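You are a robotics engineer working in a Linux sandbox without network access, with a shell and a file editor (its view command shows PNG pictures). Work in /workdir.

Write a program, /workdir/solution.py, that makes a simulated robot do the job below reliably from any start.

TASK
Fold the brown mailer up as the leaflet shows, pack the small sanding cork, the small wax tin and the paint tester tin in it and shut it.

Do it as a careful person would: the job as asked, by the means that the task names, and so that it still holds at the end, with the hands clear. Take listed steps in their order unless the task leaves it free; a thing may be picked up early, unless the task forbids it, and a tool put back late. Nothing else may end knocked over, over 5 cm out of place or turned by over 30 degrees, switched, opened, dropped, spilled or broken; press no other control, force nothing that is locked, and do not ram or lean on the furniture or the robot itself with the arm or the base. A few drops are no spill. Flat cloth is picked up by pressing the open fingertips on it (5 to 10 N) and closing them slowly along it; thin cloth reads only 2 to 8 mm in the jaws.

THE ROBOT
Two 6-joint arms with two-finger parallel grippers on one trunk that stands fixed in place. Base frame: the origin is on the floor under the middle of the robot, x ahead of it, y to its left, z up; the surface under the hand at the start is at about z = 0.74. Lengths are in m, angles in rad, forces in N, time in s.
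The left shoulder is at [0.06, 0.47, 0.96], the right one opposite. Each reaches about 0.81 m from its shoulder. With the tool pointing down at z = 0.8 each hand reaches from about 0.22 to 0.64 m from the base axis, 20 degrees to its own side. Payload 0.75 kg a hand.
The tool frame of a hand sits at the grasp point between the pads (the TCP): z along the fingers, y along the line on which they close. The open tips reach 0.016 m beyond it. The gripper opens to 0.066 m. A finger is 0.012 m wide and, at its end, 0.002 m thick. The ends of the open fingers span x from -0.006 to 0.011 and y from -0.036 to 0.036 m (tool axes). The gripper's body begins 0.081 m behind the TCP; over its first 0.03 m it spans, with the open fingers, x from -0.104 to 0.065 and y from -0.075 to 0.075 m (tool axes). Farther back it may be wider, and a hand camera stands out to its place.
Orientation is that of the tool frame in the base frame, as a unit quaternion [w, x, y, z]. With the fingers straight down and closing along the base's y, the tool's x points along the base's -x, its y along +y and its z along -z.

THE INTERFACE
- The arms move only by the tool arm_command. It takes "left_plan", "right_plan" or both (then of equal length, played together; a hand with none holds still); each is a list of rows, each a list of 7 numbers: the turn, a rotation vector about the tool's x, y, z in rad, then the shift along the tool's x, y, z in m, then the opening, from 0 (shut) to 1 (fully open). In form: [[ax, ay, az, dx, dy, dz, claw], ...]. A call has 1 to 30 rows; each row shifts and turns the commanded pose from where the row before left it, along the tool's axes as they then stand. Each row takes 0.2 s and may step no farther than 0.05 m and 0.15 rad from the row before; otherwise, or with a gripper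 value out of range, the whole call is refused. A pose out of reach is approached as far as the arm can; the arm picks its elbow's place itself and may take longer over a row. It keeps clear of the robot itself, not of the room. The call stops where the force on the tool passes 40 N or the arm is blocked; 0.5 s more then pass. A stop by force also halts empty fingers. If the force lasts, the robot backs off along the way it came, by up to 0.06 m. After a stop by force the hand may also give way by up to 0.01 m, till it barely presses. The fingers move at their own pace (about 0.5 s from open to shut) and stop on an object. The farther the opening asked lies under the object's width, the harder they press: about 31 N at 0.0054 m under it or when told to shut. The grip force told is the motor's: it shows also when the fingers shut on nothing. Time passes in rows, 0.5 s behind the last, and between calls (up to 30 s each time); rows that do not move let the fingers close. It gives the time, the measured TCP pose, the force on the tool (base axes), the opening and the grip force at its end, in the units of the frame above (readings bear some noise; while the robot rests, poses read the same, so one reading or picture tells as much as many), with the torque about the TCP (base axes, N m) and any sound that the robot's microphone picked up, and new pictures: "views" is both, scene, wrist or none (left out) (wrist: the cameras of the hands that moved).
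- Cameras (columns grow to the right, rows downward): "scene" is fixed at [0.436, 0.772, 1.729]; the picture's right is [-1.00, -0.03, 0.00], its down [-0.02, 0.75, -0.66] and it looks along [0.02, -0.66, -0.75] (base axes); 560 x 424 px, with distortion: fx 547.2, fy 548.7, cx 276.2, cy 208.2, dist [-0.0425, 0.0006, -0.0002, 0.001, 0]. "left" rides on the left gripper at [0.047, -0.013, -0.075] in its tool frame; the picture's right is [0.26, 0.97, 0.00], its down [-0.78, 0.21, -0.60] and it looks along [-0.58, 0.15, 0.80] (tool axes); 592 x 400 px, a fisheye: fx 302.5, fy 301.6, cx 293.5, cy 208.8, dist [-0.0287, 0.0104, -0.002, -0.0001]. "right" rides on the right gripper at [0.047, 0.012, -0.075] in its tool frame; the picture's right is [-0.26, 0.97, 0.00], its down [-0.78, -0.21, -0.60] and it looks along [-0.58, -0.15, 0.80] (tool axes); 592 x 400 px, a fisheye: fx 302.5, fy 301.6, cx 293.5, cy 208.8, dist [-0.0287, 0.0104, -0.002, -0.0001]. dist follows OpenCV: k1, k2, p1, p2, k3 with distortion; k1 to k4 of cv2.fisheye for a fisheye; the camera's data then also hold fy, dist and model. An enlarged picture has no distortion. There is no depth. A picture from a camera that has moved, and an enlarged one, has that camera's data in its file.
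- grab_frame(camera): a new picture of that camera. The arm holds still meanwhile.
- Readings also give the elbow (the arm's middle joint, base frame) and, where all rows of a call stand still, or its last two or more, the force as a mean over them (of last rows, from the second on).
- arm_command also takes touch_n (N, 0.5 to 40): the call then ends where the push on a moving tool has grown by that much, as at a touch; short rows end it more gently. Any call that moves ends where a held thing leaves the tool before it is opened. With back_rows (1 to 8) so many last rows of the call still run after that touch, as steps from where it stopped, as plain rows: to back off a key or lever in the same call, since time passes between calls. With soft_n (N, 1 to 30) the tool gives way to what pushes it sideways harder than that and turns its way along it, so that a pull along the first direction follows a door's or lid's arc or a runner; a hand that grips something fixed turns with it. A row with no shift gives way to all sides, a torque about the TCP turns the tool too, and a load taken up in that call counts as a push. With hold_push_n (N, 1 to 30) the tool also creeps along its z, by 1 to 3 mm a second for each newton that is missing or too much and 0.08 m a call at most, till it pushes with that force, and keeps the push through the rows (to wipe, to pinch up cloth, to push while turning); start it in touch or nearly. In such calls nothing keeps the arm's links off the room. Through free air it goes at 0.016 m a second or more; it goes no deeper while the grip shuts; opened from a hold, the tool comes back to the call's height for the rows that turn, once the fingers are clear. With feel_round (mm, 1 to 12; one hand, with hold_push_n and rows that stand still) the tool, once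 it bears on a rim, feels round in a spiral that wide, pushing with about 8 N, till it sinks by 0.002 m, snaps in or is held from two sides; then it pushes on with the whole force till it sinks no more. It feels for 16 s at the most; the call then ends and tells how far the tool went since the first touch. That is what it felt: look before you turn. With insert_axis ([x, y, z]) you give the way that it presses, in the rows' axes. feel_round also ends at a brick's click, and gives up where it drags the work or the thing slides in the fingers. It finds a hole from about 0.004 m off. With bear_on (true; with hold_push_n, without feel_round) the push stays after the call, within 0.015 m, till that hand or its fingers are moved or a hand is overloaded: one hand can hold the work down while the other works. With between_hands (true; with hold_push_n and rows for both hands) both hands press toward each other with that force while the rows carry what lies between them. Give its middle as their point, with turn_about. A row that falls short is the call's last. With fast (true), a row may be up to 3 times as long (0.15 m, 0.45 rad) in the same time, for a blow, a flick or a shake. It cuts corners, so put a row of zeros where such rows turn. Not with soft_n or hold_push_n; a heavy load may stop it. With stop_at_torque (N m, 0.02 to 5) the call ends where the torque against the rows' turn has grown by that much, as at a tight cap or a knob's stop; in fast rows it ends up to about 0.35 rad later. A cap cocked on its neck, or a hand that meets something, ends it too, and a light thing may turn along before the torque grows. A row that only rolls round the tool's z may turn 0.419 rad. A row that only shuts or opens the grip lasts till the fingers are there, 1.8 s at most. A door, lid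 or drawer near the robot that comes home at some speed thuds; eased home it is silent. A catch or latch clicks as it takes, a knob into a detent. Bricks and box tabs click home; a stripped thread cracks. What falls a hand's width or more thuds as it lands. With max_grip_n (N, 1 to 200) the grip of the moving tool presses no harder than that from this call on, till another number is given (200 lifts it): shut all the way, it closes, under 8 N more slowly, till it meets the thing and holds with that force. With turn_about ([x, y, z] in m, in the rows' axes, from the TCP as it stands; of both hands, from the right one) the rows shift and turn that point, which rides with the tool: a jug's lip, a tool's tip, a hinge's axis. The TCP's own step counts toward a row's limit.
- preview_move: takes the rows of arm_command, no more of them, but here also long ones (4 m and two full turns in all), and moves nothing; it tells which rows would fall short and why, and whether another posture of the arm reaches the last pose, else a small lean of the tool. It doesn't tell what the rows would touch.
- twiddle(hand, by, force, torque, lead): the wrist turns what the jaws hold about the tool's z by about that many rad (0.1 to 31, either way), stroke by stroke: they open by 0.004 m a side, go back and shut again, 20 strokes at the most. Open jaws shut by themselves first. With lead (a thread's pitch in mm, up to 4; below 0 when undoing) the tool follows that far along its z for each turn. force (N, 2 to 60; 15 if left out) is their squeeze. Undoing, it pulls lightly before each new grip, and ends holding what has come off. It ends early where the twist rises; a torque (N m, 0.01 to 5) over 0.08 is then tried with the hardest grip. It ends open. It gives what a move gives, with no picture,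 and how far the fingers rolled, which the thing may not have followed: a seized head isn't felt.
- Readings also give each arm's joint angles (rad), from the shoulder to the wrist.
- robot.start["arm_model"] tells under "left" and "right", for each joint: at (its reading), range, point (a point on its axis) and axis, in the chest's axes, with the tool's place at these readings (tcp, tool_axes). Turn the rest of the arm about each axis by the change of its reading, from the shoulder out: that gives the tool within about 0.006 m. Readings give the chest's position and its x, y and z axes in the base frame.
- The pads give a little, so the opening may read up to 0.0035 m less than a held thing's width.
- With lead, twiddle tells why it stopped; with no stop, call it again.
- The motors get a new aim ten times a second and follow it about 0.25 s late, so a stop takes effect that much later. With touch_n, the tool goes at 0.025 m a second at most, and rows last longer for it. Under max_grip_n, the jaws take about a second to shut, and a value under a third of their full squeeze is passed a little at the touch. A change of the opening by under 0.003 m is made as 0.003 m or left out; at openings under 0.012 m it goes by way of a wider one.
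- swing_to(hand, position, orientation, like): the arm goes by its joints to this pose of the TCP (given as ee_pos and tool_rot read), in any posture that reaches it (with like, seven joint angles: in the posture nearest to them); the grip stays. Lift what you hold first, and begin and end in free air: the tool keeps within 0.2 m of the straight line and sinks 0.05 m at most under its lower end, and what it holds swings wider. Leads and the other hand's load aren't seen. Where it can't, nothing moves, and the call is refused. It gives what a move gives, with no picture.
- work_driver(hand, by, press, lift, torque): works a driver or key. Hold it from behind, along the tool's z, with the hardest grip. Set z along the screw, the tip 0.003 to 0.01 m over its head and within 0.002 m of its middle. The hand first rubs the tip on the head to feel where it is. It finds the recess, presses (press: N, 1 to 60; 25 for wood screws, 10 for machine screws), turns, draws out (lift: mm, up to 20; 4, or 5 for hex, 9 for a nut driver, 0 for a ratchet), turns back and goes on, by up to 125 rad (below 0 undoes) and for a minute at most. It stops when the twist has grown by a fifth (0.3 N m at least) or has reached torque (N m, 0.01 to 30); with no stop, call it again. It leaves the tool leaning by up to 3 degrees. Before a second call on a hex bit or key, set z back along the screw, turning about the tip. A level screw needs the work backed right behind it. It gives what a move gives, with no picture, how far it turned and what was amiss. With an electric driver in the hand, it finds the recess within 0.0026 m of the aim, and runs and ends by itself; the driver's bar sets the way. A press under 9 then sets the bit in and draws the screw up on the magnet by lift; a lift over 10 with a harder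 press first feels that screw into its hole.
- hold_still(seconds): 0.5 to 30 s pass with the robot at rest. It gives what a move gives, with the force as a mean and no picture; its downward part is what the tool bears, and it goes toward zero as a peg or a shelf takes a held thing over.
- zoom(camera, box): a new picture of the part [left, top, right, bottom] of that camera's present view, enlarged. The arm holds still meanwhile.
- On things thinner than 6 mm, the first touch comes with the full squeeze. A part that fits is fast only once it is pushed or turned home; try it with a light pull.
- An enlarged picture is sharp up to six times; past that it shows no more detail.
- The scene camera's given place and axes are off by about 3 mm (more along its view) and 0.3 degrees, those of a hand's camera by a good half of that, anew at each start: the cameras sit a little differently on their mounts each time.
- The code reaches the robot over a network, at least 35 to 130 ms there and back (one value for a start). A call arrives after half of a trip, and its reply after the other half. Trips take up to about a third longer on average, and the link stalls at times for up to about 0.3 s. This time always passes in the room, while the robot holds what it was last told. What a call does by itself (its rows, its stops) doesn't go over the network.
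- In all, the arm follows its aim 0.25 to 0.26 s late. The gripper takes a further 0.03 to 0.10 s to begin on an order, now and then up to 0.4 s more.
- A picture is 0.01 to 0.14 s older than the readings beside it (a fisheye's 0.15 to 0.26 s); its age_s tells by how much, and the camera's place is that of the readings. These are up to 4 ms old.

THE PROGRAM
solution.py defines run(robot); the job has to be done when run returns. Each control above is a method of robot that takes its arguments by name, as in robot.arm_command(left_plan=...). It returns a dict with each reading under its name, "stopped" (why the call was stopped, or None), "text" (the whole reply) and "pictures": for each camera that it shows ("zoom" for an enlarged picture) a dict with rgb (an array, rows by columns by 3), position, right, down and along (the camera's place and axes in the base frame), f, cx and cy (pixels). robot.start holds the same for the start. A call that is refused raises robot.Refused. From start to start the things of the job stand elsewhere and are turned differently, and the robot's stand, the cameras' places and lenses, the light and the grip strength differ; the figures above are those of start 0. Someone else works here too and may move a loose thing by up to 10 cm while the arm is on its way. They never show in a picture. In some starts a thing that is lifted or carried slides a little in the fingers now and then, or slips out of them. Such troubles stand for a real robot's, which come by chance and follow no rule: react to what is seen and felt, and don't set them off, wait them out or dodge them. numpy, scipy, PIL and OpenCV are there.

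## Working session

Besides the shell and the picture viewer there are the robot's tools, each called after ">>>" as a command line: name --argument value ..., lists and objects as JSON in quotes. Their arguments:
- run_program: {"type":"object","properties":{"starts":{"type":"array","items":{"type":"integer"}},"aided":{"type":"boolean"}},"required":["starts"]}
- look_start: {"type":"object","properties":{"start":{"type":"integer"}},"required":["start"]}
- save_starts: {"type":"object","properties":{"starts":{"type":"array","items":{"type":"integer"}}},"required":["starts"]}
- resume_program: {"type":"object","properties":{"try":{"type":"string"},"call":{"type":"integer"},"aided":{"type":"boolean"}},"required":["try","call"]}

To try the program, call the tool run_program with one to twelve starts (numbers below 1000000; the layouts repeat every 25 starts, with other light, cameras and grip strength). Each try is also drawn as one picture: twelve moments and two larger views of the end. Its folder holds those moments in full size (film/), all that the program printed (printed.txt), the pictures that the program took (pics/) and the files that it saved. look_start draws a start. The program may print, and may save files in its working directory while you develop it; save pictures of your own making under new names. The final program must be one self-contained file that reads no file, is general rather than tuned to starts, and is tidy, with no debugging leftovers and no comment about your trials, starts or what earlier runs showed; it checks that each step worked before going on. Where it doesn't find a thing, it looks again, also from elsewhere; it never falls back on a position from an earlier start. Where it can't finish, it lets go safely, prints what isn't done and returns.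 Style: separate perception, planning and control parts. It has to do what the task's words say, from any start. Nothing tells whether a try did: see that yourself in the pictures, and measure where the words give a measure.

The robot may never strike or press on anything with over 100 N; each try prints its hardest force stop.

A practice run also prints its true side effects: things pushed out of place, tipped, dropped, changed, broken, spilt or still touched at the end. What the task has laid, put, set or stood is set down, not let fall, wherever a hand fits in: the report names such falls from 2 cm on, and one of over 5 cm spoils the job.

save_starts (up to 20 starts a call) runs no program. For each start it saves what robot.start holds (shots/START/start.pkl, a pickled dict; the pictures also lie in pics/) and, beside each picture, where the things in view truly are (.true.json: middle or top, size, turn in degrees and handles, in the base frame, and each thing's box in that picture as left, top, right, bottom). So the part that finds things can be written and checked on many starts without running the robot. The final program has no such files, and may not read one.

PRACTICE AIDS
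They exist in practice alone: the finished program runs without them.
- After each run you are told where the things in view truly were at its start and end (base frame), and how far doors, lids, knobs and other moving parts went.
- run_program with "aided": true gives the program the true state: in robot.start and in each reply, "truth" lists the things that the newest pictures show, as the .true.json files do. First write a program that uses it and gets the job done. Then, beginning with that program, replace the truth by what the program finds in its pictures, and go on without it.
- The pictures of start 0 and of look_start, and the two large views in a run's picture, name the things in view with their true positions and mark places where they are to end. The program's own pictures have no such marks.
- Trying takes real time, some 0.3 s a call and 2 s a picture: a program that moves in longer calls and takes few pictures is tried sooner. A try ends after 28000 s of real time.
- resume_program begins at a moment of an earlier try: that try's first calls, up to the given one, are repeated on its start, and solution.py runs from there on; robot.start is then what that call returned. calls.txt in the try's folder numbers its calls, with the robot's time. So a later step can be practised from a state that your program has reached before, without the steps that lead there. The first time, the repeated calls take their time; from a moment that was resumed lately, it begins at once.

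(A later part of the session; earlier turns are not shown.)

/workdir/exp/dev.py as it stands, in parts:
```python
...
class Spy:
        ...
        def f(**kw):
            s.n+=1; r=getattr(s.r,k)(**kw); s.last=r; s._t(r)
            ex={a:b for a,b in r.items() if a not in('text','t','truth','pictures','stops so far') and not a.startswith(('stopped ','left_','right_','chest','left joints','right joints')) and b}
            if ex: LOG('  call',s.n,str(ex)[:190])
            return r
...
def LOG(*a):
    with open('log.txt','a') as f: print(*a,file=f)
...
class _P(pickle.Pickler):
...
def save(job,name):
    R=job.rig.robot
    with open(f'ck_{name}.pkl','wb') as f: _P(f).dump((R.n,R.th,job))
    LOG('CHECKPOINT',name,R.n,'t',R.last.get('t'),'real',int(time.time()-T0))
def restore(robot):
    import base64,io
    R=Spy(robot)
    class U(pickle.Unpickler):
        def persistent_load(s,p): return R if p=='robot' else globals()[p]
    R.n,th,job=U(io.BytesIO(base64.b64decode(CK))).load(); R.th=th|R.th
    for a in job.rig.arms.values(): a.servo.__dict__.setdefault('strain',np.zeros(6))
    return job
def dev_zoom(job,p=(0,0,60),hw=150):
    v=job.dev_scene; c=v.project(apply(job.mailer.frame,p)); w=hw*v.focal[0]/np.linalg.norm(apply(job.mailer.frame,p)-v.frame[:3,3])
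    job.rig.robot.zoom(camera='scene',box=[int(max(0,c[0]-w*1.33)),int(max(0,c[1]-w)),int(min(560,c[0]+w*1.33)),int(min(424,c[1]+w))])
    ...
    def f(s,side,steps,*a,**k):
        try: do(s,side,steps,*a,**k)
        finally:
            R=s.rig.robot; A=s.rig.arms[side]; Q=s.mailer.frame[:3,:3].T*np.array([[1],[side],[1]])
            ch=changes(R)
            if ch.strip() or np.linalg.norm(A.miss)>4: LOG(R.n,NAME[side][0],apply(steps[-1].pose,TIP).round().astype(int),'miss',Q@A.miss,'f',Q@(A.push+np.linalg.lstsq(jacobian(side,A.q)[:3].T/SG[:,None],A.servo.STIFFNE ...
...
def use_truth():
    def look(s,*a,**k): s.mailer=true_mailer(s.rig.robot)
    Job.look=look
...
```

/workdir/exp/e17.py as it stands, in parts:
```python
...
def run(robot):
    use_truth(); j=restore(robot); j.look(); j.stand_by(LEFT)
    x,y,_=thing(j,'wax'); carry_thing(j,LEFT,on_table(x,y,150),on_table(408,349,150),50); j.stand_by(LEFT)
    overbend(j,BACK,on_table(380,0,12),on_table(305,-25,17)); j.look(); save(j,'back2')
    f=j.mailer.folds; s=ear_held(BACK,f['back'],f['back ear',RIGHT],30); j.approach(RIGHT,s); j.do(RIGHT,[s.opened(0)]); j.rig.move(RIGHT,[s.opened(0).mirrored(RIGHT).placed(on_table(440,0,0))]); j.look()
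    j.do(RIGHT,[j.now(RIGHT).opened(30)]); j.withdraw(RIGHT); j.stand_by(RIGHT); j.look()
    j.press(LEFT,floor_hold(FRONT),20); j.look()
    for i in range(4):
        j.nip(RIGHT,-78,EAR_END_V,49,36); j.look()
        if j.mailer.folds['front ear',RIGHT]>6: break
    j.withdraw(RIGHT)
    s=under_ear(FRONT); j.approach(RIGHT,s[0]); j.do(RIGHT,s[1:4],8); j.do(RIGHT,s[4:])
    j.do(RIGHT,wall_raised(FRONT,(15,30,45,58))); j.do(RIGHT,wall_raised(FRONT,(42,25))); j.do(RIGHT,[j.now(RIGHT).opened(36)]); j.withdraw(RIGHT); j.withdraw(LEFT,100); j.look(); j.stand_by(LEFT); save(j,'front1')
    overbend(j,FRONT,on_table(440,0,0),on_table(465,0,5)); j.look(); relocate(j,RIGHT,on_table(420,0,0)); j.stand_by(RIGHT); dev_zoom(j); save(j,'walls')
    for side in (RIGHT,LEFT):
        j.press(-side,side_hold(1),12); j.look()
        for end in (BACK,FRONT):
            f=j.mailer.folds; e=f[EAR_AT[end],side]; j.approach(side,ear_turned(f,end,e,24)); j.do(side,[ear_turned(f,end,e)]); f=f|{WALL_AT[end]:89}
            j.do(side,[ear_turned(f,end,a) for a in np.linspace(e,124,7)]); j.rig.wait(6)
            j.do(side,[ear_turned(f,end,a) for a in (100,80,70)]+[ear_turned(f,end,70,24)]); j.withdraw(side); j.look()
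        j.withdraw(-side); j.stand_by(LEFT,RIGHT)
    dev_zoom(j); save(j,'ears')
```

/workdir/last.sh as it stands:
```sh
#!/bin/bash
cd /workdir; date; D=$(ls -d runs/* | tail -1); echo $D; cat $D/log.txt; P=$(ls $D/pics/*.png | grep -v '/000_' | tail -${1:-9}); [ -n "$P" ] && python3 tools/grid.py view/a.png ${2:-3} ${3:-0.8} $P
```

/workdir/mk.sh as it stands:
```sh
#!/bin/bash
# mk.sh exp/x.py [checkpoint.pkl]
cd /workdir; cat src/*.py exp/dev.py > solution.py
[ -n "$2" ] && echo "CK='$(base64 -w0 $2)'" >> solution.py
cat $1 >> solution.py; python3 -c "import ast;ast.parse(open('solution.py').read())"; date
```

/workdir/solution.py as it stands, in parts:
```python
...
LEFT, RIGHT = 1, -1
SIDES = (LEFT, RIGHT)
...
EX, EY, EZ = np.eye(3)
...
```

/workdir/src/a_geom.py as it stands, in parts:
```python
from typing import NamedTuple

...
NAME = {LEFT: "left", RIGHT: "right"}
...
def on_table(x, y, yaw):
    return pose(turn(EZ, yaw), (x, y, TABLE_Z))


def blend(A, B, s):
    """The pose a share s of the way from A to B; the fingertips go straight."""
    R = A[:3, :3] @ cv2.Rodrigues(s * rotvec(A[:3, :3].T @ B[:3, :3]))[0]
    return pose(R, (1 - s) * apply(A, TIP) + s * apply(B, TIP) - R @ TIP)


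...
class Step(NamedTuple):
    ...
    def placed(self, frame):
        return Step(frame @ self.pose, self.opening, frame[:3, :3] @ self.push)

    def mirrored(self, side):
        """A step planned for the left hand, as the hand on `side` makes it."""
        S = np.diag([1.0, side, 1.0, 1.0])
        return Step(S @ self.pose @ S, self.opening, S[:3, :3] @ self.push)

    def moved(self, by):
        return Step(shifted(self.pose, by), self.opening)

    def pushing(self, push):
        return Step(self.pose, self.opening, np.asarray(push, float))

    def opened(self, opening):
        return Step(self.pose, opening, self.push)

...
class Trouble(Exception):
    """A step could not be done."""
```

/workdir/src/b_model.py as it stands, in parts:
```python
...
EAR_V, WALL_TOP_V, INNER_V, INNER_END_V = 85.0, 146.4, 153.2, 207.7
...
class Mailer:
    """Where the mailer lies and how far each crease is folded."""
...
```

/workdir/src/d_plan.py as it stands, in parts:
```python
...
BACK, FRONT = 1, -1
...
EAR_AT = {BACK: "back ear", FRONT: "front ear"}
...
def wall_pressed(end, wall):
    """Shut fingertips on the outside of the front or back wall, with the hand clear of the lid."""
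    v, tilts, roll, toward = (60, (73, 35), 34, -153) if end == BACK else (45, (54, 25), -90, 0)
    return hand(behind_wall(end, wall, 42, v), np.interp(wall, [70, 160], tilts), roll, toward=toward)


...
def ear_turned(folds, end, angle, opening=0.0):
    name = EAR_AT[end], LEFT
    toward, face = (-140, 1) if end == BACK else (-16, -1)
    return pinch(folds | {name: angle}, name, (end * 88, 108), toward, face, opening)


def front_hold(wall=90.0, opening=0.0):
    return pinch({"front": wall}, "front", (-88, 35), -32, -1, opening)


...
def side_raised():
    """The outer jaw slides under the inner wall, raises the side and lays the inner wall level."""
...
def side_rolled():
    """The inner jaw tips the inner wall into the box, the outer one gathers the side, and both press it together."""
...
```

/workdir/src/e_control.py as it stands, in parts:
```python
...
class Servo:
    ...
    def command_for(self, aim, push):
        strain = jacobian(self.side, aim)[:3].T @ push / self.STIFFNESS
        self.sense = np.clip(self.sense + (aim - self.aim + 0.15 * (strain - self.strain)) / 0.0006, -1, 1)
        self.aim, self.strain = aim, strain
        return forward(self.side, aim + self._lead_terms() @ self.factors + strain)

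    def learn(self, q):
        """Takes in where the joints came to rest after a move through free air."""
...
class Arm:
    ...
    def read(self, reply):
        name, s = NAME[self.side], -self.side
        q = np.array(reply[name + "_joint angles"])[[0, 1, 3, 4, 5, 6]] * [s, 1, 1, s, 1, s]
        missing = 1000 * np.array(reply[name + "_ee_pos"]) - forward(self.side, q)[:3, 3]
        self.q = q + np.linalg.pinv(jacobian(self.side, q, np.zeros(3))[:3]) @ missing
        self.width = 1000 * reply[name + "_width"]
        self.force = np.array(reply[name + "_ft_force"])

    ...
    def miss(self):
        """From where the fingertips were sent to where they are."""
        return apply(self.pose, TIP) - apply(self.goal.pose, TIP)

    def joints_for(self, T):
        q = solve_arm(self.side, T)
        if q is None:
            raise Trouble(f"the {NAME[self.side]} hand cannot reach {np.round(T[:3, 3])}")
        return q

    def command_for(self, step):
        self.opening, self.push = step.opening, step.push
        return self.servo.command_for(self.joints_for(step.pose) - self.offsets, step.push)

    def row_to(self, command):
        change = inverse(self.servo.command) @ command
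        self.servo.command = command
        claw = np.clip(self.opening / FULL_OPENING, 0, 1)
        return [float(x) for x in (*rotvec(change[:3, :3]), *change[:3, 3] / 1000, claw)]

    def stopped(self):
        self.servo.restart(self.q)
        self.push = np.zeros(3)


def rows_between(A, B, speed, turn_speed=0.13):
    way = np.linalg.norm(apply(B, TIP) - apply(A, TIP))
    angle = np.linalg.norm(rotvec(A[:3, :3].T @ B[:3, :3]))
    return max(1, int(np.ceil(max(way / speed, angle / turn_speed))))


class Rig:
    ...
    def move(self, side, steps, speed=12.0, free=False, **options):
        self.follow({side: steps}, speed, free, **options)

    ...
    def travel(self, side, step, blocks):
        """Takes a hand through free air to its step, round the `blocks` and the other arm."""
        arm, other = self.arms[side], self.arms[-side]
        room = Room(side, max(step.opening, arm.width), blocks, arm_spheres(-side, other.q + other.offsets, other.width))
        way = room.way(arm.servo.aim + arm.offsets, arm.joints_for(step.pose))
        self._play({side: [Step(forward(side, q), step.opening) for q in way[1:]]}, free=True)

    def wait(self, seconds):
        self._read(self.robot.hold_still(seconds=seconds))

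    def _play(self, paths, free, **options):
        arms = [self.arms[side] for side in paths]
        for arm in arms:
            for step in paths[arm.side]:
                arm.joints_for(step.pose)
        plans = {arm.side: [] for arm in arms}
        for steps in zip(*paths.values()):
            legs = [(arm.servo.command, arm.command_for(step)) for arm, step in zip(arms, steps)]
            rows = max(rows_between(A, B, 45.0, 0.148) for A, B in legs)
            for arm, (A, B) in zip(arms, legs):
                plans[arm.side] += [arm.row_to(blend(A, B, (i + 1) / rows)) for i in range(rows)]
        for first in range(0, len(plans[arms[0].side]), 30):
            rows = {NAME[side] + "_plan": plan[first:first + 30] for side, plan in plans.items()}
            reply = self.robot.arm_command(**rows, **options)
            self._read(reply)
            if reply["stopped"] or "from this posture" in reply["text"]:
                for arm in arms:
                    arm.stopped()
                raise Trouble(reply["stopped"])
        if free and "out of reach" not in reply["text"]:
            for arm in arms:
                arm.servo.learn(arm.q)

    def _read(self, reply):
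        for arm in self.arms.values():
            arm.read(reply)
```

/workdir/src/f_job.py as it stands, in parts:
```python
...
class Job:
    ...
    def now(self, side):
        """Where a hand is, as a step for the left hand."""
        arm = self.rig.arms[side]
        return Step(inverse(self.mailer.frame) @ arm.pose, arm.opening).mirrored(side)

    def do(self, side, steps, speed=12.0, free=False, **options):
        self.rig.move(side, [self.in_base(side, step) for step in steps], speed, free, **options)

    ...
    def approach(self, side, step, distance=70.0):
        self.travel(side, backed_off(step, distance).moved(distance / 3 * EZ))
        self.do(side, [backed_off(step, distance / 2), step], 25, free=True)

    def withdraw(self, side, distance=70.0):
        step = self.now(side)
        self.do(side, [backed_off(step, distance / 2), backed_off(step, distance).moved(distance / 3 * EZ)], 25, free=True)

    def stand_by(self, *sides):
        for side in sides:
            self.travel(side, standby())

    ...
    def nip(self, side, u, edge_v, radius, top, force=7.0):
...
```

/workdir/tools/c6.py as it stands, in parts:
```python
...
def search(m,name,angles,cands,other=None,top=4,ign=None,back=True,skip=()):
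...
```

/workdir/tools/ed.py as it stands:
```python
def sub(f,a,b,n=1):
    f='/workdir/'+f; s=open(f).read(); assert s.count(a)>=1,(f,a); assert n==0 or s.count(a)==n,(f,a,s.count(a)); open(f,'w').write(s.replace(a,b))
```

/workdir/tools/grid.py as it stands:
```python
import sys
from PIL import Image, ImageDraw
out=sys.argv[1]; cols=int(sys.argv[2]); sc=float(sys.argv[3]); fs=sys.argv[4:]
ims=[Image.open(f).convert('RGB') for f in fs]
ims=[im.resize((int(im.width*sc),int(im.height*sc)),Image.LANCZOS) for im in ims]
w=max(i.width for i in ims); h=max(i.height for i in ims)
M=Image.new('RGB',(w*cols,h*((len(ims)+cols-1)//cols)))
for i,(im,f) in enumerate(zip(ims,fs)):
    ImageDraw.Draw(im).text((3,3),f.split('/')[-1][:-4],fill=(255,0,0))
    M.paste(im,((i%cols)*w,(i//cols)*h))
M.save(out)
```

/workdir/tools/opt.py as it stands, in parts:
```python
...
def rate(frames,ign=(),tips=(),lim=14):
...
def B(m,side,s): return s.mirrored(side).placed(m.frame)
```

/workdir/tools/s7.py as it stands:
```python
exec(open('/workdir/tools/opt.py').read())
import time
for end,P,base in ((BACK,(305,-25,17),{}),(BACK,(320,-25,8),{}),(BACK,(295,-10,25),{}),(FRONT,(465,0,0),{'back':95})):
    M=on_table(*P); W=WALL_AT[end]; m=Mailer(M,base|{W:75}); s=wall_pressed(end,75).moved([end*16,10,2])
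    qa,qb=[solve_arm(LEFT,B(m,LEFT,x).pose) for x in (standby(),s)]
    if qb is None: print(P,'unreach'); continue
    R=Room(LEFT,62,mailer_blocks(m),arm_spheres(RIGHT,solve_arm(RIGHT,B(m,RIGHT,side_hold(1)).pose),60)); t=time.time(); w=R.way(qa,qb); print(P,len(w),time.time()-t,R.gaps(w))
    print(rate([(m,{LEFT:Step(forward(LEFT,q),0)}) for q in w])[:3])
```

```bash
cd /workdir && sed -i 's/34, -153)/34, -150)/' src/d_plan.py && sed -i 's/on_table(305,-25,17)/on_table(303,20,18)/' exp/e17.py && sed -i 's/(305,-25,17)/(303,20,18)/; s/(320,-25,8)/(318,10,8)/; s/(295,-10,25)/(295,30,28)/' tools/s7.py && python3 tools/s7.py | cut -c1-150; ./mk.sh exp/e17.py runs/023_start19/ck_back1.pkl
```

```text
(303, 20, 18) 27 0.17455053329467773 [36.4 44.9 56.4 70.6 87.2 69.  46.7 31.6 24.9 21.  20.5 24.5 31.7 40.7 50.6 61.2 72.5 84.2 83.2 78.2 73.3 64.7 56
[(12.3, 'Lsing'), (31.4, 'Ltip-/back@26'), (31.4, 'Ltip-/lid@26')]
(318, 10, 8) 28 0.17540311813354492 [ 60.2  70.   80.1  90.7 103.1  91.6  75.1  59.8  46.7  37.7  34.5  38.8  48.4  44.1  39.7  40.1  45.6  54.5  65.2
[(19.6, 'Lreach'), (22.0, 'Lsing'), (31.2, 'Lq5')]
(295, 30, 28) 29 0.17724370956420898 [ 31.4  43.5  55.7  71.6  81.9  70.   62.8  38.6  27.9  38.7  35.   32.7  20.7  19.5  25.7  33.2  41.7  52.1  65.
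[(5.5, 'Lsing'), (31.4, 'Ltip-/back@28'), (31.4, 'Ltip-/lid@28')]
(465, 0, 0) 20 0.12768197059631348 [138.2 142.1 139.9 137.5 139.1 117.9  98.2  80.9  67.6  61.   52.8  38.5  29.8  25.4  29.8  25.9  20.5  16.   12.1 
[(14.2, 'Ltip+/front@16'), (17.8, 'Ltip-/front@16'), (18.2, 'Ltip+/front_earL@16')]
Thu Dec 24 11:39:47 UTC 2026
```

>>> resume_program --try "023_start19" --call 67 --aided true

```text
start 19: the program crashed; ended at 331 s after 105 calls; force stops 0; side effects: wm box right back ear is still touched; wm box left side is still touched; wm box left roll is still touched; picture: runs/032_start19/film.png
truly, at the start (base frame, m): brown mailer middle [0.297, -0.059, 0.741], turned -90.0 degrees; small sanding cork middle [0.324, 0.331, 0.749], turned 111.0 degrees; brown mailer inside top [0.301, -0.059, 0.743], turned -90.0 degrees; small wax tin middle [0.401, 0.208, 0.75], turned 74.0 degrees; paint tester tin middle [0.493, 0.274, 0.753], turned -133.0 degrees; brown mailer back wall middle [0.38, -0.059, 0.741], turned to -0.0 degrees (shut 90.0, open 0.0); brown mailer left back ear middle [0.378, 0.05, 0.741], turned to 0.0 degrees (shut 90.0, open 0.0); brown mailer left outer wall middle [0.296, 0.058, 0.741], turned to -0.0 degrees (shut 90.0, open 0.0); brown mailer left wall top middle [0.296, 0.091, 0.741], turned to 0.0 degrees (shut 90.0, open 0.0); brown mailer lid middle [0.461, -0.059, 0.741], turned to -0.0 degrees (shut 90.0, open 0.0); brown mailer left lid wing middle [0.461, 0.04, 0.741], turned to 0.0 degrees (shut 90.0, open 0.0); brown mailer front wall middle [0.214, -0.059, 0.741], turned to -0.0 degrees (shut 90.0, open 0.0); brown mailer left inner wall middle [0.296, 0.123, 0.741], turned to 0.0 degrees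 (shut 90.0, open 0.0); brown mailer left front ear middle [0.215, 0.049, 0.741], turned to -0.0 degrees (shut 90.0, open 0.0); brown mailer right back ear middle [0.378, -0.167, 0.741], turned to 0.0 degrees (shut 90.0, open 0.0); brown mailer right outer wall middle [0.297, -0.177, 0.741], turned to -0.0 degrees (shut 90.0, open 0.0)
truly, at the end (base frame, m): brown mailer middle [0.42, 0.001, 0.742], turned -90.0 degrees; small sanding cork middle [0.324, 0.331, 0.749], turned 111.0 degrees; brown mailer inside top [0.424, 0.001, 0.743], turned -90.0 degrees; small wax tin middle [0.407, 0.346, 0.75], turned 74.0 degrees; paint tester tin middle [0.493, 0.274, 0.753], turned -133.0 degrees; brown mailer left wall top middle [0.42, 0.151, 0.741], turned to 0.7 degrees (shut 90.0, open 0.0); brown mailer right back ear middle [0.483, -0.107, 0.768], turned to -3.0 degrees (shut 90.0, open 0.0); brown mailer left inner wall middle [0.42, 0.183, 0.742], turned to -0.0 degrees (shut 90.0, open 0.0); brown mailer left outer wall middle [0.42, 0.119, 0.741], turned to -0.1 degrees (shut 90.0, open 0.0); brown mailer right lid wing middle [0.505, -0.097, 0.848], turned to 0.0 degrees (shut 90.0, open 0.0); brown mailer left front ear middle [0.361, 0.11, 0.769], turned to -1.3 degrees (shut 90.0, open 0.0); brown mailer left back ear middle [0.482, 0.11, 0.768], turned to -1.0 degrees (shut 90.0, open 0.0); brown mailer right outer wall middle [0.42, -0.116, 0.742], turned to 0.0 degrees (shut 90.0, open 0.0); brown mailer right wall top middle [0.42, -0.149, 0.742], turned to -0.0 degrees (shut 90.0, open 0.0); brown mailer right inner wall middle [0.42, -0.18, 0.742], turned to 0.5 degrees (shut 90.0, open 0.0); brown mailer back wall middle [0.482, 0.001, 0.77], turned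 to 74.0 degrees (shut 90.0, open 0.0)
truly, parts that move: brown mailer back wall turns from 90 (shut) to 0 (open) degrees: -0 at the start, -0 to 137.6 on the way, 74 at the end; brown mailer left back ear turns from 90 (shut) to 0 (open) degrees: 0 at the start, -4.3 to 0.1 on the way, -1 at the end; brown mailer left outer wall turns from 90 (shut) to 0 (open) degrees: -0 at the start, -0.1 to 1.3 on the way, -0.1 at the end; brown mailer left wall top turns from 90 (shut) to 0 (open) degrees: 0 at the start, 0 to 0.7 on the way, 0.7 at the end; brown mailer lid turns from 90 (shut) to 0 (open) degrees: -0 at the start, -0.4 to 0.2 on the way, -0 at the end; brown mailer left lid wing turns from 90 (shut) to 0 (open) degrees: 0 at the start, 0 to 0 on the way, 0 at the end; brown mailer front wall turns from 90 (shut) to 0 (open) degrees: -0 at the start, -0 to 136.2 on the way, 80.3 at the end; brown mailer left inner wall turns from 90 (shut) to 0 (open) degrees: 0 at the start, 0 to 0 on the way, -0 at the end
Traceback (most recent call last):
  File "solution.py", line 972, in run
    j.do(side,[ear_turned(f,end,a) for a in np.linspace(e,124,7)]); j.rig.wait(6)
    ~~~~^^^^^^^^^^^^^^^^^^^^^^^^^^^^^^^^^^^^^^^^^^^^^^^^^^^^^^^^^^
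  File "solution.py", line 915, in f
    try: do(s,side,steps,*a,**k)
         ~~^^^^^^^^^^^^^^^^^^^^^
  File "solution.py", line 771, in do
    self.rig.move(side, [self.in_base(side, step) for step in steps], speed, free, **options)
    ~~~~~~~~~~~~~^^^^^^^^^^^^^^^^^^^^^^^^^^^^^^^^^^^^^^^^^^^^^^^^^^^^^^^^^^^^^^^^^^^^^^^^^^^^
  File "solution.py", line 687, in move
    self.follow({side: steps}, speed, free, **options)
    ~~~~~~~~~~~^^^^^^^^^^^^^^^^^^^^^^^^^^^^^^^^^^^^^^^
  File "solution.py", line 700, in follow
    self._play({side: steps[1:] for side, steps in dense.items()}, free, **options)
    ~~~~~~~~~~^^^^^^^^^^^^^^^^^^^^^^^^^^^^^^^^^^^^^^^^^^^^^^^^^^^^^^^^^^^^^^^^^^^^^
  File "solution.py", line 726, in _play
    arm.joints_for(step.pose)
    ~~~~~~~~~~~~~~^^^^^^^^^^^
  File "solution.py", line 655, in joints_for
    raise Trouble(f"the {NAME[self.side]} hand cannot reach {np.round(T[:3, 3])}")
<run_path>.Trouble: the right hand cannot reach [ 453. -105.  790.]
```

```bash
cd /workdir && ./last.sh 6
```

```text
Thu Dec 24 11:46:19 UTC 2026
runs/032_start19
grip 48.300000000000004
down [-0.4 -1.  -0.4] [1.2 0.3 2.7]
79 r [ 79 104  29] miss [ 0.1 -0.1  0.1] f [-0.3  0.3  0.3] w36 back=34 beR=25 box 317 -9 741 yaw -89 tilt 0
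80 r [ 79 104  29] miss [ 2.2 -1.4  0.9] f [-1.5  1.5  1.3] w2 beR=23 
81 r [91 98 37] miss [-1.  -2.2  0.8] f [-0.   0.8 -0.9] w2 back=84 beR=7 box 339 -7 742 yaw -82 tilt 0
82 r [115  89  31] miss [ 0.7 -0.9  0.3] f [0.  0.2 1.1] w2 back=135 beR=-15 box 368 -7 742 yaw -71 tilt 0
84 r [138  85  37] miss [ 2.1 -0.4  2.4] f [ 0.3 -0.7 -2. ] w2 front=1 back=91 feR=2 beR=0 oR=3 tR=3 box 372 -7 755 yaw -72 tilt 6
85 r [74 55 37] miss [ 2.9 -0.1  1.5] f [ 0.  -0.8 -1.3] w2 back=81 beR=2 box 307 24 753 yaw -74 tilt 6
86 r [77 55 39] miss [ 0.5 -0.7 -0.3] f [ 1.  -1.1 -1.3] w36 back=73 beL=-1 oR=1 tR=1 box 308 24 741 yaw -74 tilt 0
CHECKPOINT back_up 91 t 155.3 real 57
93 l [42 60 42] miss [5.5 0.6 1.7] f [-1.1 -2.3 -3.5] w0 back=101 box 306 22 742 yaw -74 tilt 0
94 l [15 60 18] miss [12.3 -2.3  9.9] f [ -2.2  -5.  -10.4] w0 back=137 beR=-2 
97 l [60 60 43] miss [0.7 0.8 1. ] f [-0.3  0.1  0.4] w0 back=80 box 302 21 742 yaw -73 tilt 0
100 r [  2 191  82] miss [ 0.3  0.6 -1. ] f [-0.7  0.  -0. ] w60 back=78 box 299 16 742 yaw -72 tilt 0
CHECKPOINT back2 101 t 182.7 real 97
107 r [ 63 103  37] miss [ 1.1 -0.4 -0.6] f [ 0.4 -0.4 -0.8] w30  box 439 -1 741 yaw -90 tilt 0
120 r [-78  92  29] miss [-0.8  0.5 -1.4] f [ 1.  -5.  -2.2] w64 front=0 feR=36 
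121 r [-79 107  37] miss [1.1 0.3 0.4] f [ 0.6 -0.5 -1.6] w62 feR=12 
125 r [-90  85  32] miss [ 0.9  0.4 -0.1] f [ 0.2 -0.7 -0.4] w62 feR=23 
126 r [-92  91   8] miss [3.1 0.2 0.2] f [-1.5  1.3  2.7] w2 front=2 feR=49 
127 r [-68  91  37] miss [-1.9 -4.6 -2.7] f [-1.4  4.1  5. ] w2 front=54 oL=1 feR=48 
128 r [-86  91  24] miss [-1.6 -2.  -2.8] f [-0.5  2.2  5.2] w2 front=21 box 436 -1 742 yaw -92 tilt 0
129 r [-87  89  21] miss [ 0.9  0.8 -0.6] f [-0.8  0.6  1. ] w36 feR=26 
130 r [-87 132  99] miss [ 0.6 -0.6 -0.1] f [-0.7  0.8  0.3] w36 feR=24 
CHECKPOINT front1 132 t 247.4 real 200
135 r [-84 104  23] miss [ 1.1  0.9 -1.8] f [-0.   0.1  1.1] w2 feR=22 box 437 1 742 yaw -92 tilt 0
136 r [-53 106  38] miss [-1.1 -1.8  1.6] f [ 1.3 -0.9 -2. ] w2 front=75 back=77 feR=10 box 434 4 744 yaw -89 tilt 2
137 r [-24 106  31] miss [-1.3 -1.9  2. ] f [ 1.3 -0.8 -2.2] w2 front=135 feR=-18 box 439 0 742 yaw -89 tilt 0
139 r [-48 108  37] miss [ 0.5 -0.7  1. ] f [ 0.8 -0.9 -1. ] w2 front=88 feR=-3 box 443 -1 744 yaw -91 tilt 1
140 r [-17 111  37] miss [ 0.5  0.4 -0.8] f [ 0.1 -0.5 -0.2] w2 front=80 back=75 feR=4 box 466 -2 743 yaw -86 tilt 1
141 r [-16 112  36] miss [-1.  -0.3 -0.2] f [ 0.7 -0.6 -1.3] w36 front=77 box 466 -2 741 yaw -86 tilt 0
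142 r [-15 175 112] miss [-0.5 -1.  -1.1] f [-0.   0.4 -0.7] w36 feL=-1 
147 r [  0 142   9] miss [-3.8  2.4  0.3] f [  4.3  -2.3 -13.2] w59 tR=-0 box 463 -5 742 yaw -85 tilt 0
CHECKPOINT front_up 147 t 282.4 real 250
149 l [-42  45  42] miss [-3.7 -2.3  0.1] f [ 2.5 -1.7 -3.7] w0 front=93 feL=1 oL=0 box 469 -12 742 yaw -88 tilt 0
150 l [-15  45  18] miss [-2.7 -6.1  6.5] f [ 2.1 -0.8 -7. ] w0 front=135 feL=-0 feR=-0 box 473 -14 742 yaw -89 tilt 0
153 l [-60  45  43] miss [-0.2 -1.4  0.3] f [ 0.9 -1.  -0.8] w0 front=81 feR=-3 
156 r [  0 186  85] miss [-0.4 -0.4 -0.4] f [ 0.8 -0.2  0.2] w60  box 471 -18 741 yaw -90 tilt 0
162 r [-59  37  37] miss [ 1.1  0.7 -0.2] f [ 0.5 -1.1 -2. ] w30 back=73 box 420 1 741 yaw -90 tilt 0
CHECKPOINT walls 165 t None real 307
```

```bash
cd /workdir
cat > exp/e18.py <<'E'
def hold_front(j,side,to):
    s=front_hold(j.mailer.folds['front'],30); j.approach(side,s); j.do(side,[s.opened(0),front_hold()])
    j.rig.move(side,[front_hold().mirrored(side).placed(to)],15); j.mailer=Mailer(to,j.mailer.folds); j.do(side,[front_hold().pushing(-16*EZ)]); j.look()
def let_go(j,side): j.do(side,[j.now(side).opened(26)]); j.withdraw(side); j.look()
def raise_side(j,side):
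    for i in range(4):
        j.nip(side,-10,INNER_END_V,58,46); j.look(); f=j.mailer.folds
        if f['top',side]+f['inner',side]>7: break
    j.withdraw(side)
    S=side_raised(); j.approach(side,S[0]); j.do(side,S[1:4],8)
    for a,b in ((4,7),(7,9),(9,12)): j.do(side,S[a:b])
    j.rig.wait(4); j.do(side,S[10:5:-1]); j.withdraw(side); j.look()
def roll(j,side):
    S=side_rolled(); j.travel(side,S[0].moved([0,35,5]))
    for a,b in ((0,3),(3,4),(4,5),(5,7),(7,8),(8,9),(9,10),(10,11),(11,12),(12,13)):
        j.do(side,S[a:b])
        if j.rig.arms[side].miss[2]>14: break
    dev_zoom(j,(0,0,40),110); j.do(side,[j.now(side).opened(40)]); j.withdraw(side,90); j.look(); j.stand_by(side); j.look()
    return j.mailer.folds['inner',side]>70
def run(robot):
    use_truth(); j=restore(robot); j.look(); side=LEFT
    hold_front(j,-side,on_table(425,-40*side,0)); raise_side(j,side); save(j,'raised')
    if not roll(j,side):
        let_go(j,-side); f=j.mailer.folds; e=f['back ear',-side]; j.approach(-side,ear_turned(f,BACK,e,24))
        s=ear_turned(f|{'back':91},BACK,e); j.do(-side,[ear_turned(f,BACK,e),s,s.pushing(-10*EZ)]); j.look(); save(j,'earhold'); roll(j,side)
    let_go(j,-side); j.stand_by(-side); dev_zoom(j); save(j,'side1')
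E
cat > tools/s7.py <<'E'
exec(open('/workdir/tools/opt.py').read())
for P in ((425,-40,0),(425,-20,0),(410,-20,0),(425,-40,5)):
    m=Mailer(on_table(*P),{'front':84,'back':91,('outer',1):90,('top',1):90,('inner',1):90}|{(e,s):72 if s<0 else 90 for e in EAR_AT.values() for s in SIDES})
    H=B(m,RIGHT,ear_turned(m.folds,BACK,72))
    print(P,rate([(m,{LEFT:B(m,LEFT,s),RIGHT:H}) for s in [side_rolled()[0].moved([0,35,5])]+side_rolled()],ign=('outerL','topL','innerL','back_earR','front_earL'))[:5])
    print(rate([(m,{LEFT:B(m,LEFT,s),RIGHT:B(m,RIGHT,front_hold())}) for s in side_raised()],ign=('outerL','topL','innerL','front','front_earL'))[:5])
E
python3 tools/s7.py; ./mk.sh exp/e18.py runs/028_start19/ck_ears.pkl
```

```text
(425, -40, 0) [(6.0, 'Rsing'), (6.6, 'Rd405/tuck@0'), (11.3, 'Rcam/front@0'), (13.8, 'Rcam/front_earR@0'), (19.2, 'Lsing')]
[(14.2, 'Lfing+/table@1'), (14.8, 'Rsing'), (16.7, 'Lsing'), (64.5, 'Lq46'), (68.6, 'Rq46')]
(425, -20, 0) [(6.6, 'Rd405/tuck@0'), (7.1, 'Rsing'), (11.3, 'Rcam/front@0'), (13.8, 'Rcam/front_earR@0'), (18.0, 'Lq46')]
[(14.2, 'Lfing+/table@1'), (15.0, 'Rsing'), (17.9, 'Lsing'), (64.1, 'Lq46'), (72.3, 'Rq46')]
(410, -20, 0) [(6.6, 'Rd405/tuck@0'), (7.8, 'Rsing'), (11.3, 'Rcam/front@0'), (13.8, 'Rcam/front_earR@0'), (17.2, 'Lsing')]
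[(13.6, 'Rsing'), (14.2, 'Lfing+/table@1'), (17.3, 'Lsing'), (61.4, 'Lq46'), (71.6, 'Rq46')]
(425, -40, 5) [(2.5, 'Rsing'), (6.6, 'Rd405/tuck@0'), (11.3, 'Rcam/front@0'), (13.8, 'Rcam/front_earR@0'), (17.3, 'Lsing')]
[(12.9, 'Lsing'), (14.2, 'Lfing+/table@1'), (18.1, 'Rsing'), (56.3, 'Lq46'), (65.3, 'Rq46')]
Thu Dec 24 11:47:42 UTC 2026
```

>>> resume_program --try "028_start19" --call 173 --aided true

```text
start 19: the program crashed; ended at 416 s after 30 calls; force stops 0; side effects: wm box front is still touched; wm box left side is still touched; wm box left inner is still touched; picture: runs/033_start19/film.png
truly, at the start (base frame, m): brown mailer middle [0.297, -0.059, 0.741], turned -90.0 degrees; small sanding cork middle [0.324, 0.331, 0.749], turned 111.0 degrees; brown mailer inside top [0.301, -0.059, 0.743], turned -90.0 degrees; small wax tin middle [0.401, 0.208, 0.75], turned 74.0 degrees; paint tester tin middle [0.493, 0.274, 0.753], turned -133.0 degrees; brown mailer back wall middle [0.38, -0.059, 0.741], turned to -0.0 degrees (shut 90.0, open 0.0); brown mailer left back ear middle [0.378, 0.05, 0.741], turned to 0.0 degrees (shut 90.0, open 0.0); brown mailer left outer wall middle [0.296, 0.058, 0.741], turned to -0.0 degrees (shut 90.0, open 0.0); brown mailer left wall top middle [0.296, 0.091, 0.741], turned to 0.0 degrees (shut 90.0, open 0.0); brown mailer lid middle [0.461, -0.059, 0.741], turned to -0.0 degrees (shut 90.0, open 0.0); brown mailer left lid wing middle [0.461, 0.04, 0.741], turned to 0.0 degrees (shut 90.0, open 0.0); brown mailer front wall middle [0.214, -0.059, 0.741], turned to -0.0 degrees (shut 90.0, open 0.0); brown mailer left inner wall middle [0.296, 0.123, 0.741], turned to 0.0 degrees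 (shut 90.0, open 0.0); brown mailer left front ear middle [0.215, 0.049, 0.741], turned to -0.0 degrees (shut 90.0, open 0.0); brown mailer right back ear middle [0.378, -0.167, 0.741], turned to 0.0 degrees (shut 90.0, open 0.0); brown mailer right outer wall middle [0.297, -0.177, 0.741], turned to -0.0 degrees (shut 90.0, open 0.0)
truly, at the end (base frame, m): brown mailer middle [0.424, -0.043, 0.742], turned -89.0 degrees; small sanding cork middle [0.324, 0.331, 0.749], turned 111.0 degrees; brown mailer inside top [0.428, -0.042, 0.743], turned -89.0 degrees; small wax tin middle [0.408, 0.349, 0.75], turned 74.0 degrees; paint tester tin middle [0.493, 0.274, 0.753], turned -133.0 degrees; brown mailer left wall top middle [0.423, 0.043, 0.802], turned to 40.2 degrees (shut 90.0, open 0.0); brown mailer left inner wall middle [0.423, 0.024, 0.782], turned to 102.2 degrees (shut 90.0, open 0.0); brown mailer left front ear middle [0.392, 0.042, 0.77], turned to 89.6 degrees (shut 90.0, open 0.0); brown mailer left outer wall middle [0.423, 0.046, 0.771], turned to 90.2 degrees (shut 90.0, open 0.0); brown mailer front wall middle [0.37, -0.044, 0.77], turned to 88.4 degrees (shut 90.0, open 0.0); brown mailer right front ear middle [0.394, -0.136, 0.77], turned to 70.7 degrees (shut 90.0, open 0.0); brown mailer left back ear middle [0.463, 0.042, 0.775], turned to 92.3 degrees (shut 90.0, open 0.0); brown mailer right outer wall middle [0.427, -0.16, 0.742], turned to 0.3 degrees (shut 90.0, open 0.0); brown mailer right back ear middle [0.468, -0.135, 0.775], turned to 69.6 degrees (shut 90.0, open 0.0); brown mailer left lid wing middle [0.512, 0.057, 0.847], turned to 0.0 degrees (shut 90.0, open 0.0); brown mailer back wall middle [0.488, -0.041, 0.769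], turned to 71.5 degrees (shut 90.0, open 0.0)
truly, parts that move: brown mailer back wall turns from 90 (shut) to 0 (open) degrees: -0 at the start, -0 to 76.6 on the way, 71.5 at the end; brown mailer left back ear turns from 90 (shut) to 0 (open) degrees: 0 at the start, -0.7 to 122.1 on the way, 92.3 at the end; brown mailer left outer wall turns from 90 (shut) to 0 (open) degrees: -0 at the start, -0.1 to 90.5 on the way, 90.2 at the end; brown mailer left wall top turns from 90 (shut) to 0 (open) degrees: 0 at the start, 0 to 66.5 on the way, 40.2 at the end; brown mailer lid turns from 90 (shut) to 0 (open) degrees: -0 at the start, -0.2 to 0.2 on the way, -0.1 at the end; brown mailer left lid wing turns from 90 (shut) to 0 (open) degrees: 0 at the start, 0 to 0 on the way, 0 at the end; brown mailer front wall turns from 90 (shut) to 0 (open) degrees: -0 at the start, -0 to 89.6 on the way, 88.4 at the end; brown mailer left inner wall turns from 90 (shut) to 0 (open) degrees: 0 at the start, 0 to 102.2 on the way, 102.2 at the end
Traceback (most recent call last):
  File "solution.py", line 963, in run
    if not roll(j,side):
           ~~~~^^^^^^^^
  File "solution.py", line 956, in roll
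    j.do(side,S[a:b])
    ~~~~^^^^^^^^^^^^^
  File "solution.py", line 915, in f
    try: do(s,side,steps,*a,**k)
         ~~^^^^^^^^^^^^^^^^^^^^^
  File "solution.py", line 771, in do
    self.rig.move(side, [self.in_base(side, step) for step in steps], speed, free, **options)
    ~~~~~~~~~~~~~^^^^^^^^^^^^^^^^^^^^^^^^^^^^^^^^^^^^^^^^^^^^^^^^^^^^^^^^^^^^^^^^^^^^^^^^^^^^
  File "solution.py", line 687, in move
    self.follow({side: steps}, speed, free, **options)
    ~~~~~~~~~~~^^^^^^^^^^^^^^^^^^^^^^^^^^^^^^^^^^^^^^^
  File "solution.py", line 700, in follow
    self._play({side: steps[1:] for side, steps in dense.items()}, free, **options)
    ~~~~~~~~~~^^^^^^^^^^^^^^^^^^^^^^^^^^^^^^^^^^^^^^^^^^^^^^^^^^^^^^^^^^^^^^^^^^^^^
  File "solution.py", line 740, in _play
    raise Trouble(reply["stopped"])
<run_path>.Trouble: stopped in row 1 (left hand): the held thing left the tool; the commanded pose is now the measured one
```

```bash
cd /workdir && ./last.sh 3 3 1
```

```text
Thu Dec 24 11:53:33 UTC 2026
runs/033_start19
175 r [-61  35  35] miss [0.3 0.2 0.5] f [ 1.1 -2.1  0.9] w30 front=78 back=75 feL=70 beL=71 feR=71 beR=70 box 426 -4 742 yaw -91 tilt 0
176 r [-54  35  35] miss [0.4 0.7 0.2] f [-1.   1.3  0.9] w2 front=89 box 426 -6 742 yaw -90 tilt 0
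178 r [-54  35  35] miss [-0.8  0.7  0.1] f [  1.3  -1.6 -14.8] w2  box 424 -41 742 yaw -89 tilt 0
180 l [-10 181  13] miss [ 0.1 -0.4 -0.8] f [-0.1  0.3 -0.3] w62 front=88 
184 l [-10 159  36] miss [ 0.4  3.5 -3.1] f [ 0.2 -4.2 -1.6] w64 tL=18 iL=26 
185 l [-10 178  43] miss [-1.  -0.8 -0.6] f [-0.5  0.9  1.7] w62 tL=3 iL=8 
189 l [-15 155  31] miss [0.7 0.9 0.1] f [ 1.1 -1.7 -1.6] w62 oL=4 tL=6 iL=10 
190 l [-18 120  96] miss [ 1.3  1.9 -1.4] f [ 0.4 -1.4 -0.5] w62 front=86 back=74 feL=82 beL=72 oL=47 tL=11 iL=15 
191 l [-20  60 110] miss [2.3 1.8 1.8] f [ 1.4 -3.  -3.2] w62 back=72 feL=90 beL=90 oL=90 tL=9 iL=13 
192 l [-20  43  91] miss [2.7 1.2 4.4] f [ 4.3 -7.  -4.2] w62 beL=97 tL=55 iL=23 
194 l [-18 120  96] miss [ 0.7 -0.8  1.3] f [-0.5  0.6 -0.8] w62 front=88 feL=84 beL=71 oL=49 tL=31 iL=9 
CHECKPOINT raised 195 t 400.4 real 240
197 l [-17 102  71] miss [1.6 2.2 0.2] f [-0.6 -0.5  0.9] w62 feL=90 beL=92 oL=90 tL=38 iL=11 
198 l [-17  96  59] miss [1.5 1.  2.7] f [ 0.7 -1.4 -2.7] w62 beL=97 tL=55 iL=19 
199 l [-17  98  51] miss [ 2.3 -2.1  5.8] f [-2.3  2.5 -0.8] w62 beL=98 tL=62 iL=25 
200 l [-17  85  53] miss [ 2.1 -0.7  5.1] f [-0.7  0.4 -2.1] w40 beL=103 tL=66 
201 l [-18  76  51] miss [3.2 0.4 7.6] f [ 1.6 -3.2 -6.4] w28 beL=104 iL=29 
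202 l [-18  78  43] miss [ 3.1 -1.1 12.3] f [ 2.5 -3.3 -9.6] w26 feL=92 beL=102 tL=56 iL=51 
  call 203 {'stopped': 'stopped in row 1 (left hand): the held thing left the tool; the commanded pose is now the measured one'}
203 l [-18  80  34] miss [0. 0. 0.] f [0. 0. 0.] w20 feL=90 beL=92 tL=40 iL=102 box 424 -43 742 yaw -89 tilt 0
```

View /workdir/view/a.png

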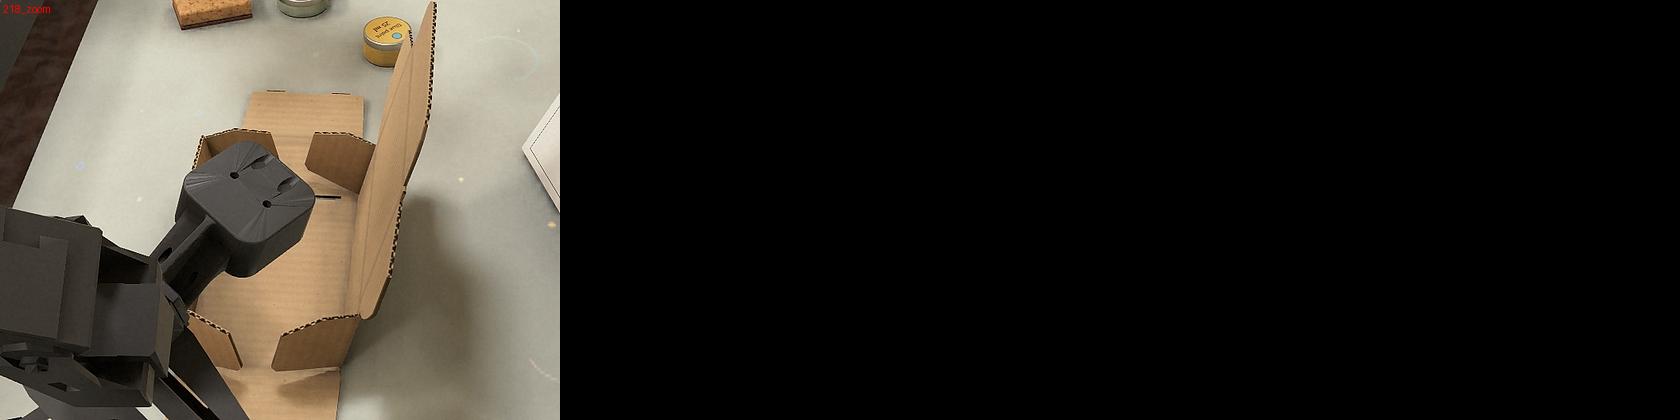

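```bash
cd /workdir && python3 - <<'E'
s=open('src/e_control.py').read()
a=s.index('    def _play('); b=s.index('    def _read(')
s=s[:a]+'''    def _play(self, paths, free, carrying=False, **options):
        arms = [self.arms[side] for side in paths]
        for arm in arms:
            for step in paths[arm.side]:
                arm.joints_for(step.pose)
        plans, step_of_row = {arm.side: [] for arm in arms}, []
        for number, steps in enumerate(zip(*paths.values())):
            legs = [(arm.servo.command, arm.command_for(step)) for arm, step in zip(arms, steps)]
            rows = max(rows_between(A, B, 45.0, 0.148) for A, B in legs)
            step_of_row += [number] * rows
            for arm, (A, B) in zip(arms, legs):
                plans[arm.side] += [arm.row_to(blend(A, B, (i + 1) / rows)) for i in range(rows)]
        for first in range(0, len(step_of_row), 30):
            rows = {NAME[side] + "_plan": plan[first:first + 30] for side, plan in plans.items()}
            reply = self.robot.arm_command(**rows, **options)
            self._read(reply)
            why = reply["stopped"] or ("from this posture" in reply["text"] and "the arm could not follow")
            if why:
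                for arm in arms:
                    arm.stopped()
                if "left the tool" not in why or carrying:
                    raise Trouble(why)
                reached = step_of_row[first + int(re.search(r"row (\\d+)", why)[1]) - 1]
                return self._play({side: steps[reached:] for side, steps in paths.items()}, free, **options)
        if free and "out of reach" not in reply["text"]:
            for arm in arms:
                arm.servo.learn(arm.q)

'''+s[b:]
open('src/e_control.py','w').write(s)
exec(open('tools/ed.py').read())
sub('src/a_geom.py','from typing','import re\nfrom typing')
s=open('exp/e18.py').read()
s=s[:s.index('def roll')]+'''def run(robot):
    use_truth(); j=restore(robot); j.look(); side=LEFT
    S=side_rolled(); j.travel(side,S[0].moved([0,35,5]))
    for a,b in ((0,7),(7,9),(9,11),(11,12),(12,13)): j.do(side,S[a:b])
    dev_zoom(j,(0,0,40),110); LOG(j.rig.robot.last.get('text')[:300])
    let_go(j,-side); f=j.mailer.folds; e=f['back ear',-side]; j.approach(-side,ear_turned(f,BACK,e,24))
    s=ear_turned(f|{'back':91},BACK,e); j.do(-side,[ear_turned(f,BACK,e),s,s.pushing(-10*EZ)]); j.look(); save(j,'earhold')
    j.do(side,[S[-1].pushing(-10*EZ)]); j.do(side,[S[-2]]); j.do(side,[S[-1]]); j.do(side,[S[-1].pushing(-10*EZ)])
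    j.do(side,[j.now(side).opened(30)]); j.withdraw(side,90); j.look(); j.stand_by(side); j.look()
    let_go(j,-side); j.stand_by(-side); dev_zoom(j); save(j,'side1')
'''
open('exp/e19.py','w').write(s)
E
sed -i 's/grep -v .\/000_.\s*|/grep -v \/000_ |/' last.sh; ./mk.sh exp/e19.py runs/033_start19/ck_raised.pkl
```

```text
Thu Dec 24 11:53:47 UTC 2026
```

>>> resume_program --try "033_start19" --call 195 --aided true

```text
start 19: the program crashed; ended at 424 s after 13 calls; force stops 1, the hardest at 40 N; side effects: wm box right back ear is still touched; wm box left side is still touched; wm box left inner is still touched; picture: runs/034_start19/film.png
truly, at the start (base frame, m): brown mailer middle [0.297, -0.059, 0.741], turned -90.0 degrees; small sanding cork middle [0.324, 0.331, 0.749], turned 111.0 degrees; brown mailer inside top [0.301, -0.059, 0.743], turned -90.0 degrees; small wax tin middle [0.401, 0.208, 0.75], turned 74.0 degrees; paint tester tin middle [0.493, 0.274, 0.753], turned -133.0 degrees; brown mailer back wall middle [0.38, -0.059, 0.741], turned to -0.0 degrees (shut 90.0, open 0.0); brown mailer left back ear middle [0.378, 0.05, 0.741], turned to 0.0 degrees (shut 90.0, open 0.0); brown mailer left outer wall middle [0.296, 0.058, 0.741], turned to -0.0 degrees (shut 90.0, open 0.0); brown mailer left wall top middle [0.296, 0.091, 0.741], turned to 0.0 degrees (shut 90.0, open 0.0); brown mailer lid middle [0.461, -0.059, 0.741], turned to -0.0 degrees (shut 90.0, open 0.0); brown mailer left lid wing middle [0.461, 0.04, 0.741], turned to 0.0 degrees (shut 90.0, open 0.0); brown mailer front wall middle [0.214, -0.059, 0.741], turned to -0.0 degrees (shut 90.0, open 0.0); brown mailer left inner wall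 middle [0.296, 0.123, 0.741], turned to 0.0 degrees (shut 90.0, open 0.0); brown mailer left front ear middle [0.215, 0.049, 0.741], turned to -0.0 degrees (shut 90.0, open 0.0); brown mailer right back ear middle [0.378, -0.167, 0.741], turned to 0.0 degrees (shut 90.0, open 0.0); brown mailer right outer wall middle [0.297, -0.177, 0.741], turned to -0.0 degrees (shut 90.0, open 0.0)
truly, at the end (base frame, m): brown mailer middle [0.424, -0.047, 0.741], turned -91.0 degrees; small sanding cork middle [0.324, 0.331, 0.749], turned 111.0 degrees; brown mailer inside top [0.428, -0.047, 0.743], turned -91.0 degrees; small wax tin middle [0.408, 0.349, 0.75], turned 74.0 degrees; paint tester tin middle [0.493, 0.274, 0.753], turned -133.0 degrees; brown mailer left wall top middle [0.425, 0.039, 0.802], turned to 36.9 degrees (shut 90.0, open 0.0); brown mailer right back ear middle [0.463, -0.141, 0.774], turned to 70.1 degrees (shut 90.0, open 0.0); brown mailer left inner wall middle [0.425, 0.022, 0.781], turned to 111.5 degrees (shut 90.0, open 0.0); brown mailer left front ear middle [0.394, 0.038, 0.77], turned to 89.6 degrees (shut 90.0, open 0.0); brown mailer left outer wall middle [0.426, 0.041, 0.771], turned to 90.1 degrees (shut 90.0, open 0.0); brown mailer left back ear middle [0.465, 0.036, 0.775], turned to 91.2 degrees (shut 90.0, open 0.0); brown mailer right outer wall middle [0.422, -0.165, 0.742], turned to 0.2 degrees (shut 90.0, open 0.0); brown mailer right front ear middle [0.389, -0.14, 0.77], turned to 70.7 degrees (shut 90.0, open 0.0); brown mailer right lid wing middle [0.508, -0.147, 0.848], turned to 0.0 degrees (shut 90.0, open 0.0); brown mailer right wall top middle [0.421, -0.197, 0.742], turned to 0.8 degrees (shut 90.0, open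 0.0); brown mailer front wall middle [0.369, -0.046, 0.77], turned to 87.3 degrees (shut 90.0, open 0.0)
truly, parts that move: brown mailer back wall turns from 90 (shut) to 0 (open) degrees: -0 at the start, -0 to 75.3 on the way, 72.4 at the end; brown mailer left back ear turns from 90 (shut) to 0 (open) degrees: 0 at the start, 0 to 101.6 on the way, 91.2 at the end; brown mailer left outer wall turns from 90 (shut) to 0 (open) degrees: -0 at the start, -0 to 90.7 on the way, 90.1 at the end; brown mailer left wall top turns from 90 (shut) to 0 (open) degrees: 0 at the start, 0 to 65.9 on the way, 36.9 at the end; brown mailer lid turns from 90 (shut) to 0 (open) degrees: -0 at the start, -0.1 to -0 on the way, -0.1 at the end; brown mailer left lid wing turns from 90 (shut) to 0 (open) degrees: 0 at the start, 0 to 0 on the way, 0 at the end; brown mailer front wall turns from 90 (shut) to 0 (open) degrees: -0 at the start, -0 to 89.6 on the way, 87.3 at the end; brown mailer left inner wall turns from 90 (shut) to 0 (open) degrees: 0 at the start, 0 to 111.5 on the way, 111.5 at the end
Traceback (most recent call last):
  File "solution.py", line 966, in run
    j.do(side,[S[-1].pushing(-10*EZ)]); j.do(side,[S[-2]]); j.do(side,[S[-1]]); j.do(side,[S[-1].pushing(-10*EZ)])
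    ~~~~^^^^^^^^^^^^^^^^^^^^^^^^^^^^^^
  File "solution.py", line 921, in f
    try: do(s,side,steps,*a,**k)
         ~~^^^^^^^^^^^^^^^^^^^^^
  File "solution.py", line 777, in do
    self.rig.move(side, [self.in_base(side, step) for step in steps], speed, free, **options)
    ~~~~~~~~~~~~~^^^^^^^^^^^^^^^^^^^^^^^^^^^^^^^^^^^^^^^^^^^^^^^^^^^^^^^^^^^^^^^^^^^^^^^^^^^^
  File "solution.py", line 688, in move
    self.follow({side: steps}, speed, free, **options)
    ~~~~~~~~~~~^^^^^^^^^^^^^^^^^^^^^^^^^^^^^^^^^^^^^^^
  File "solution.py", line 701, in follow
    self._play({side: steps[1:] for side, steps in dense.items()}, free, **options)
    ~~~~~~~~~~^^^^^^^^^^^^^^^^^^^^^^^^^^^^^^^^^^^^^^^^^^^^^^^^^^^^^^^^^^^^^^^^^^^^^
  File "solution.py", line 744, in _play
    raise Trouble(why)
<run_path>.Trouble: stopped in row 1 (left hand): the force on the tool passed its limit at 40 N (the readings are from after the stop); the commanded pose is now the measured one
```

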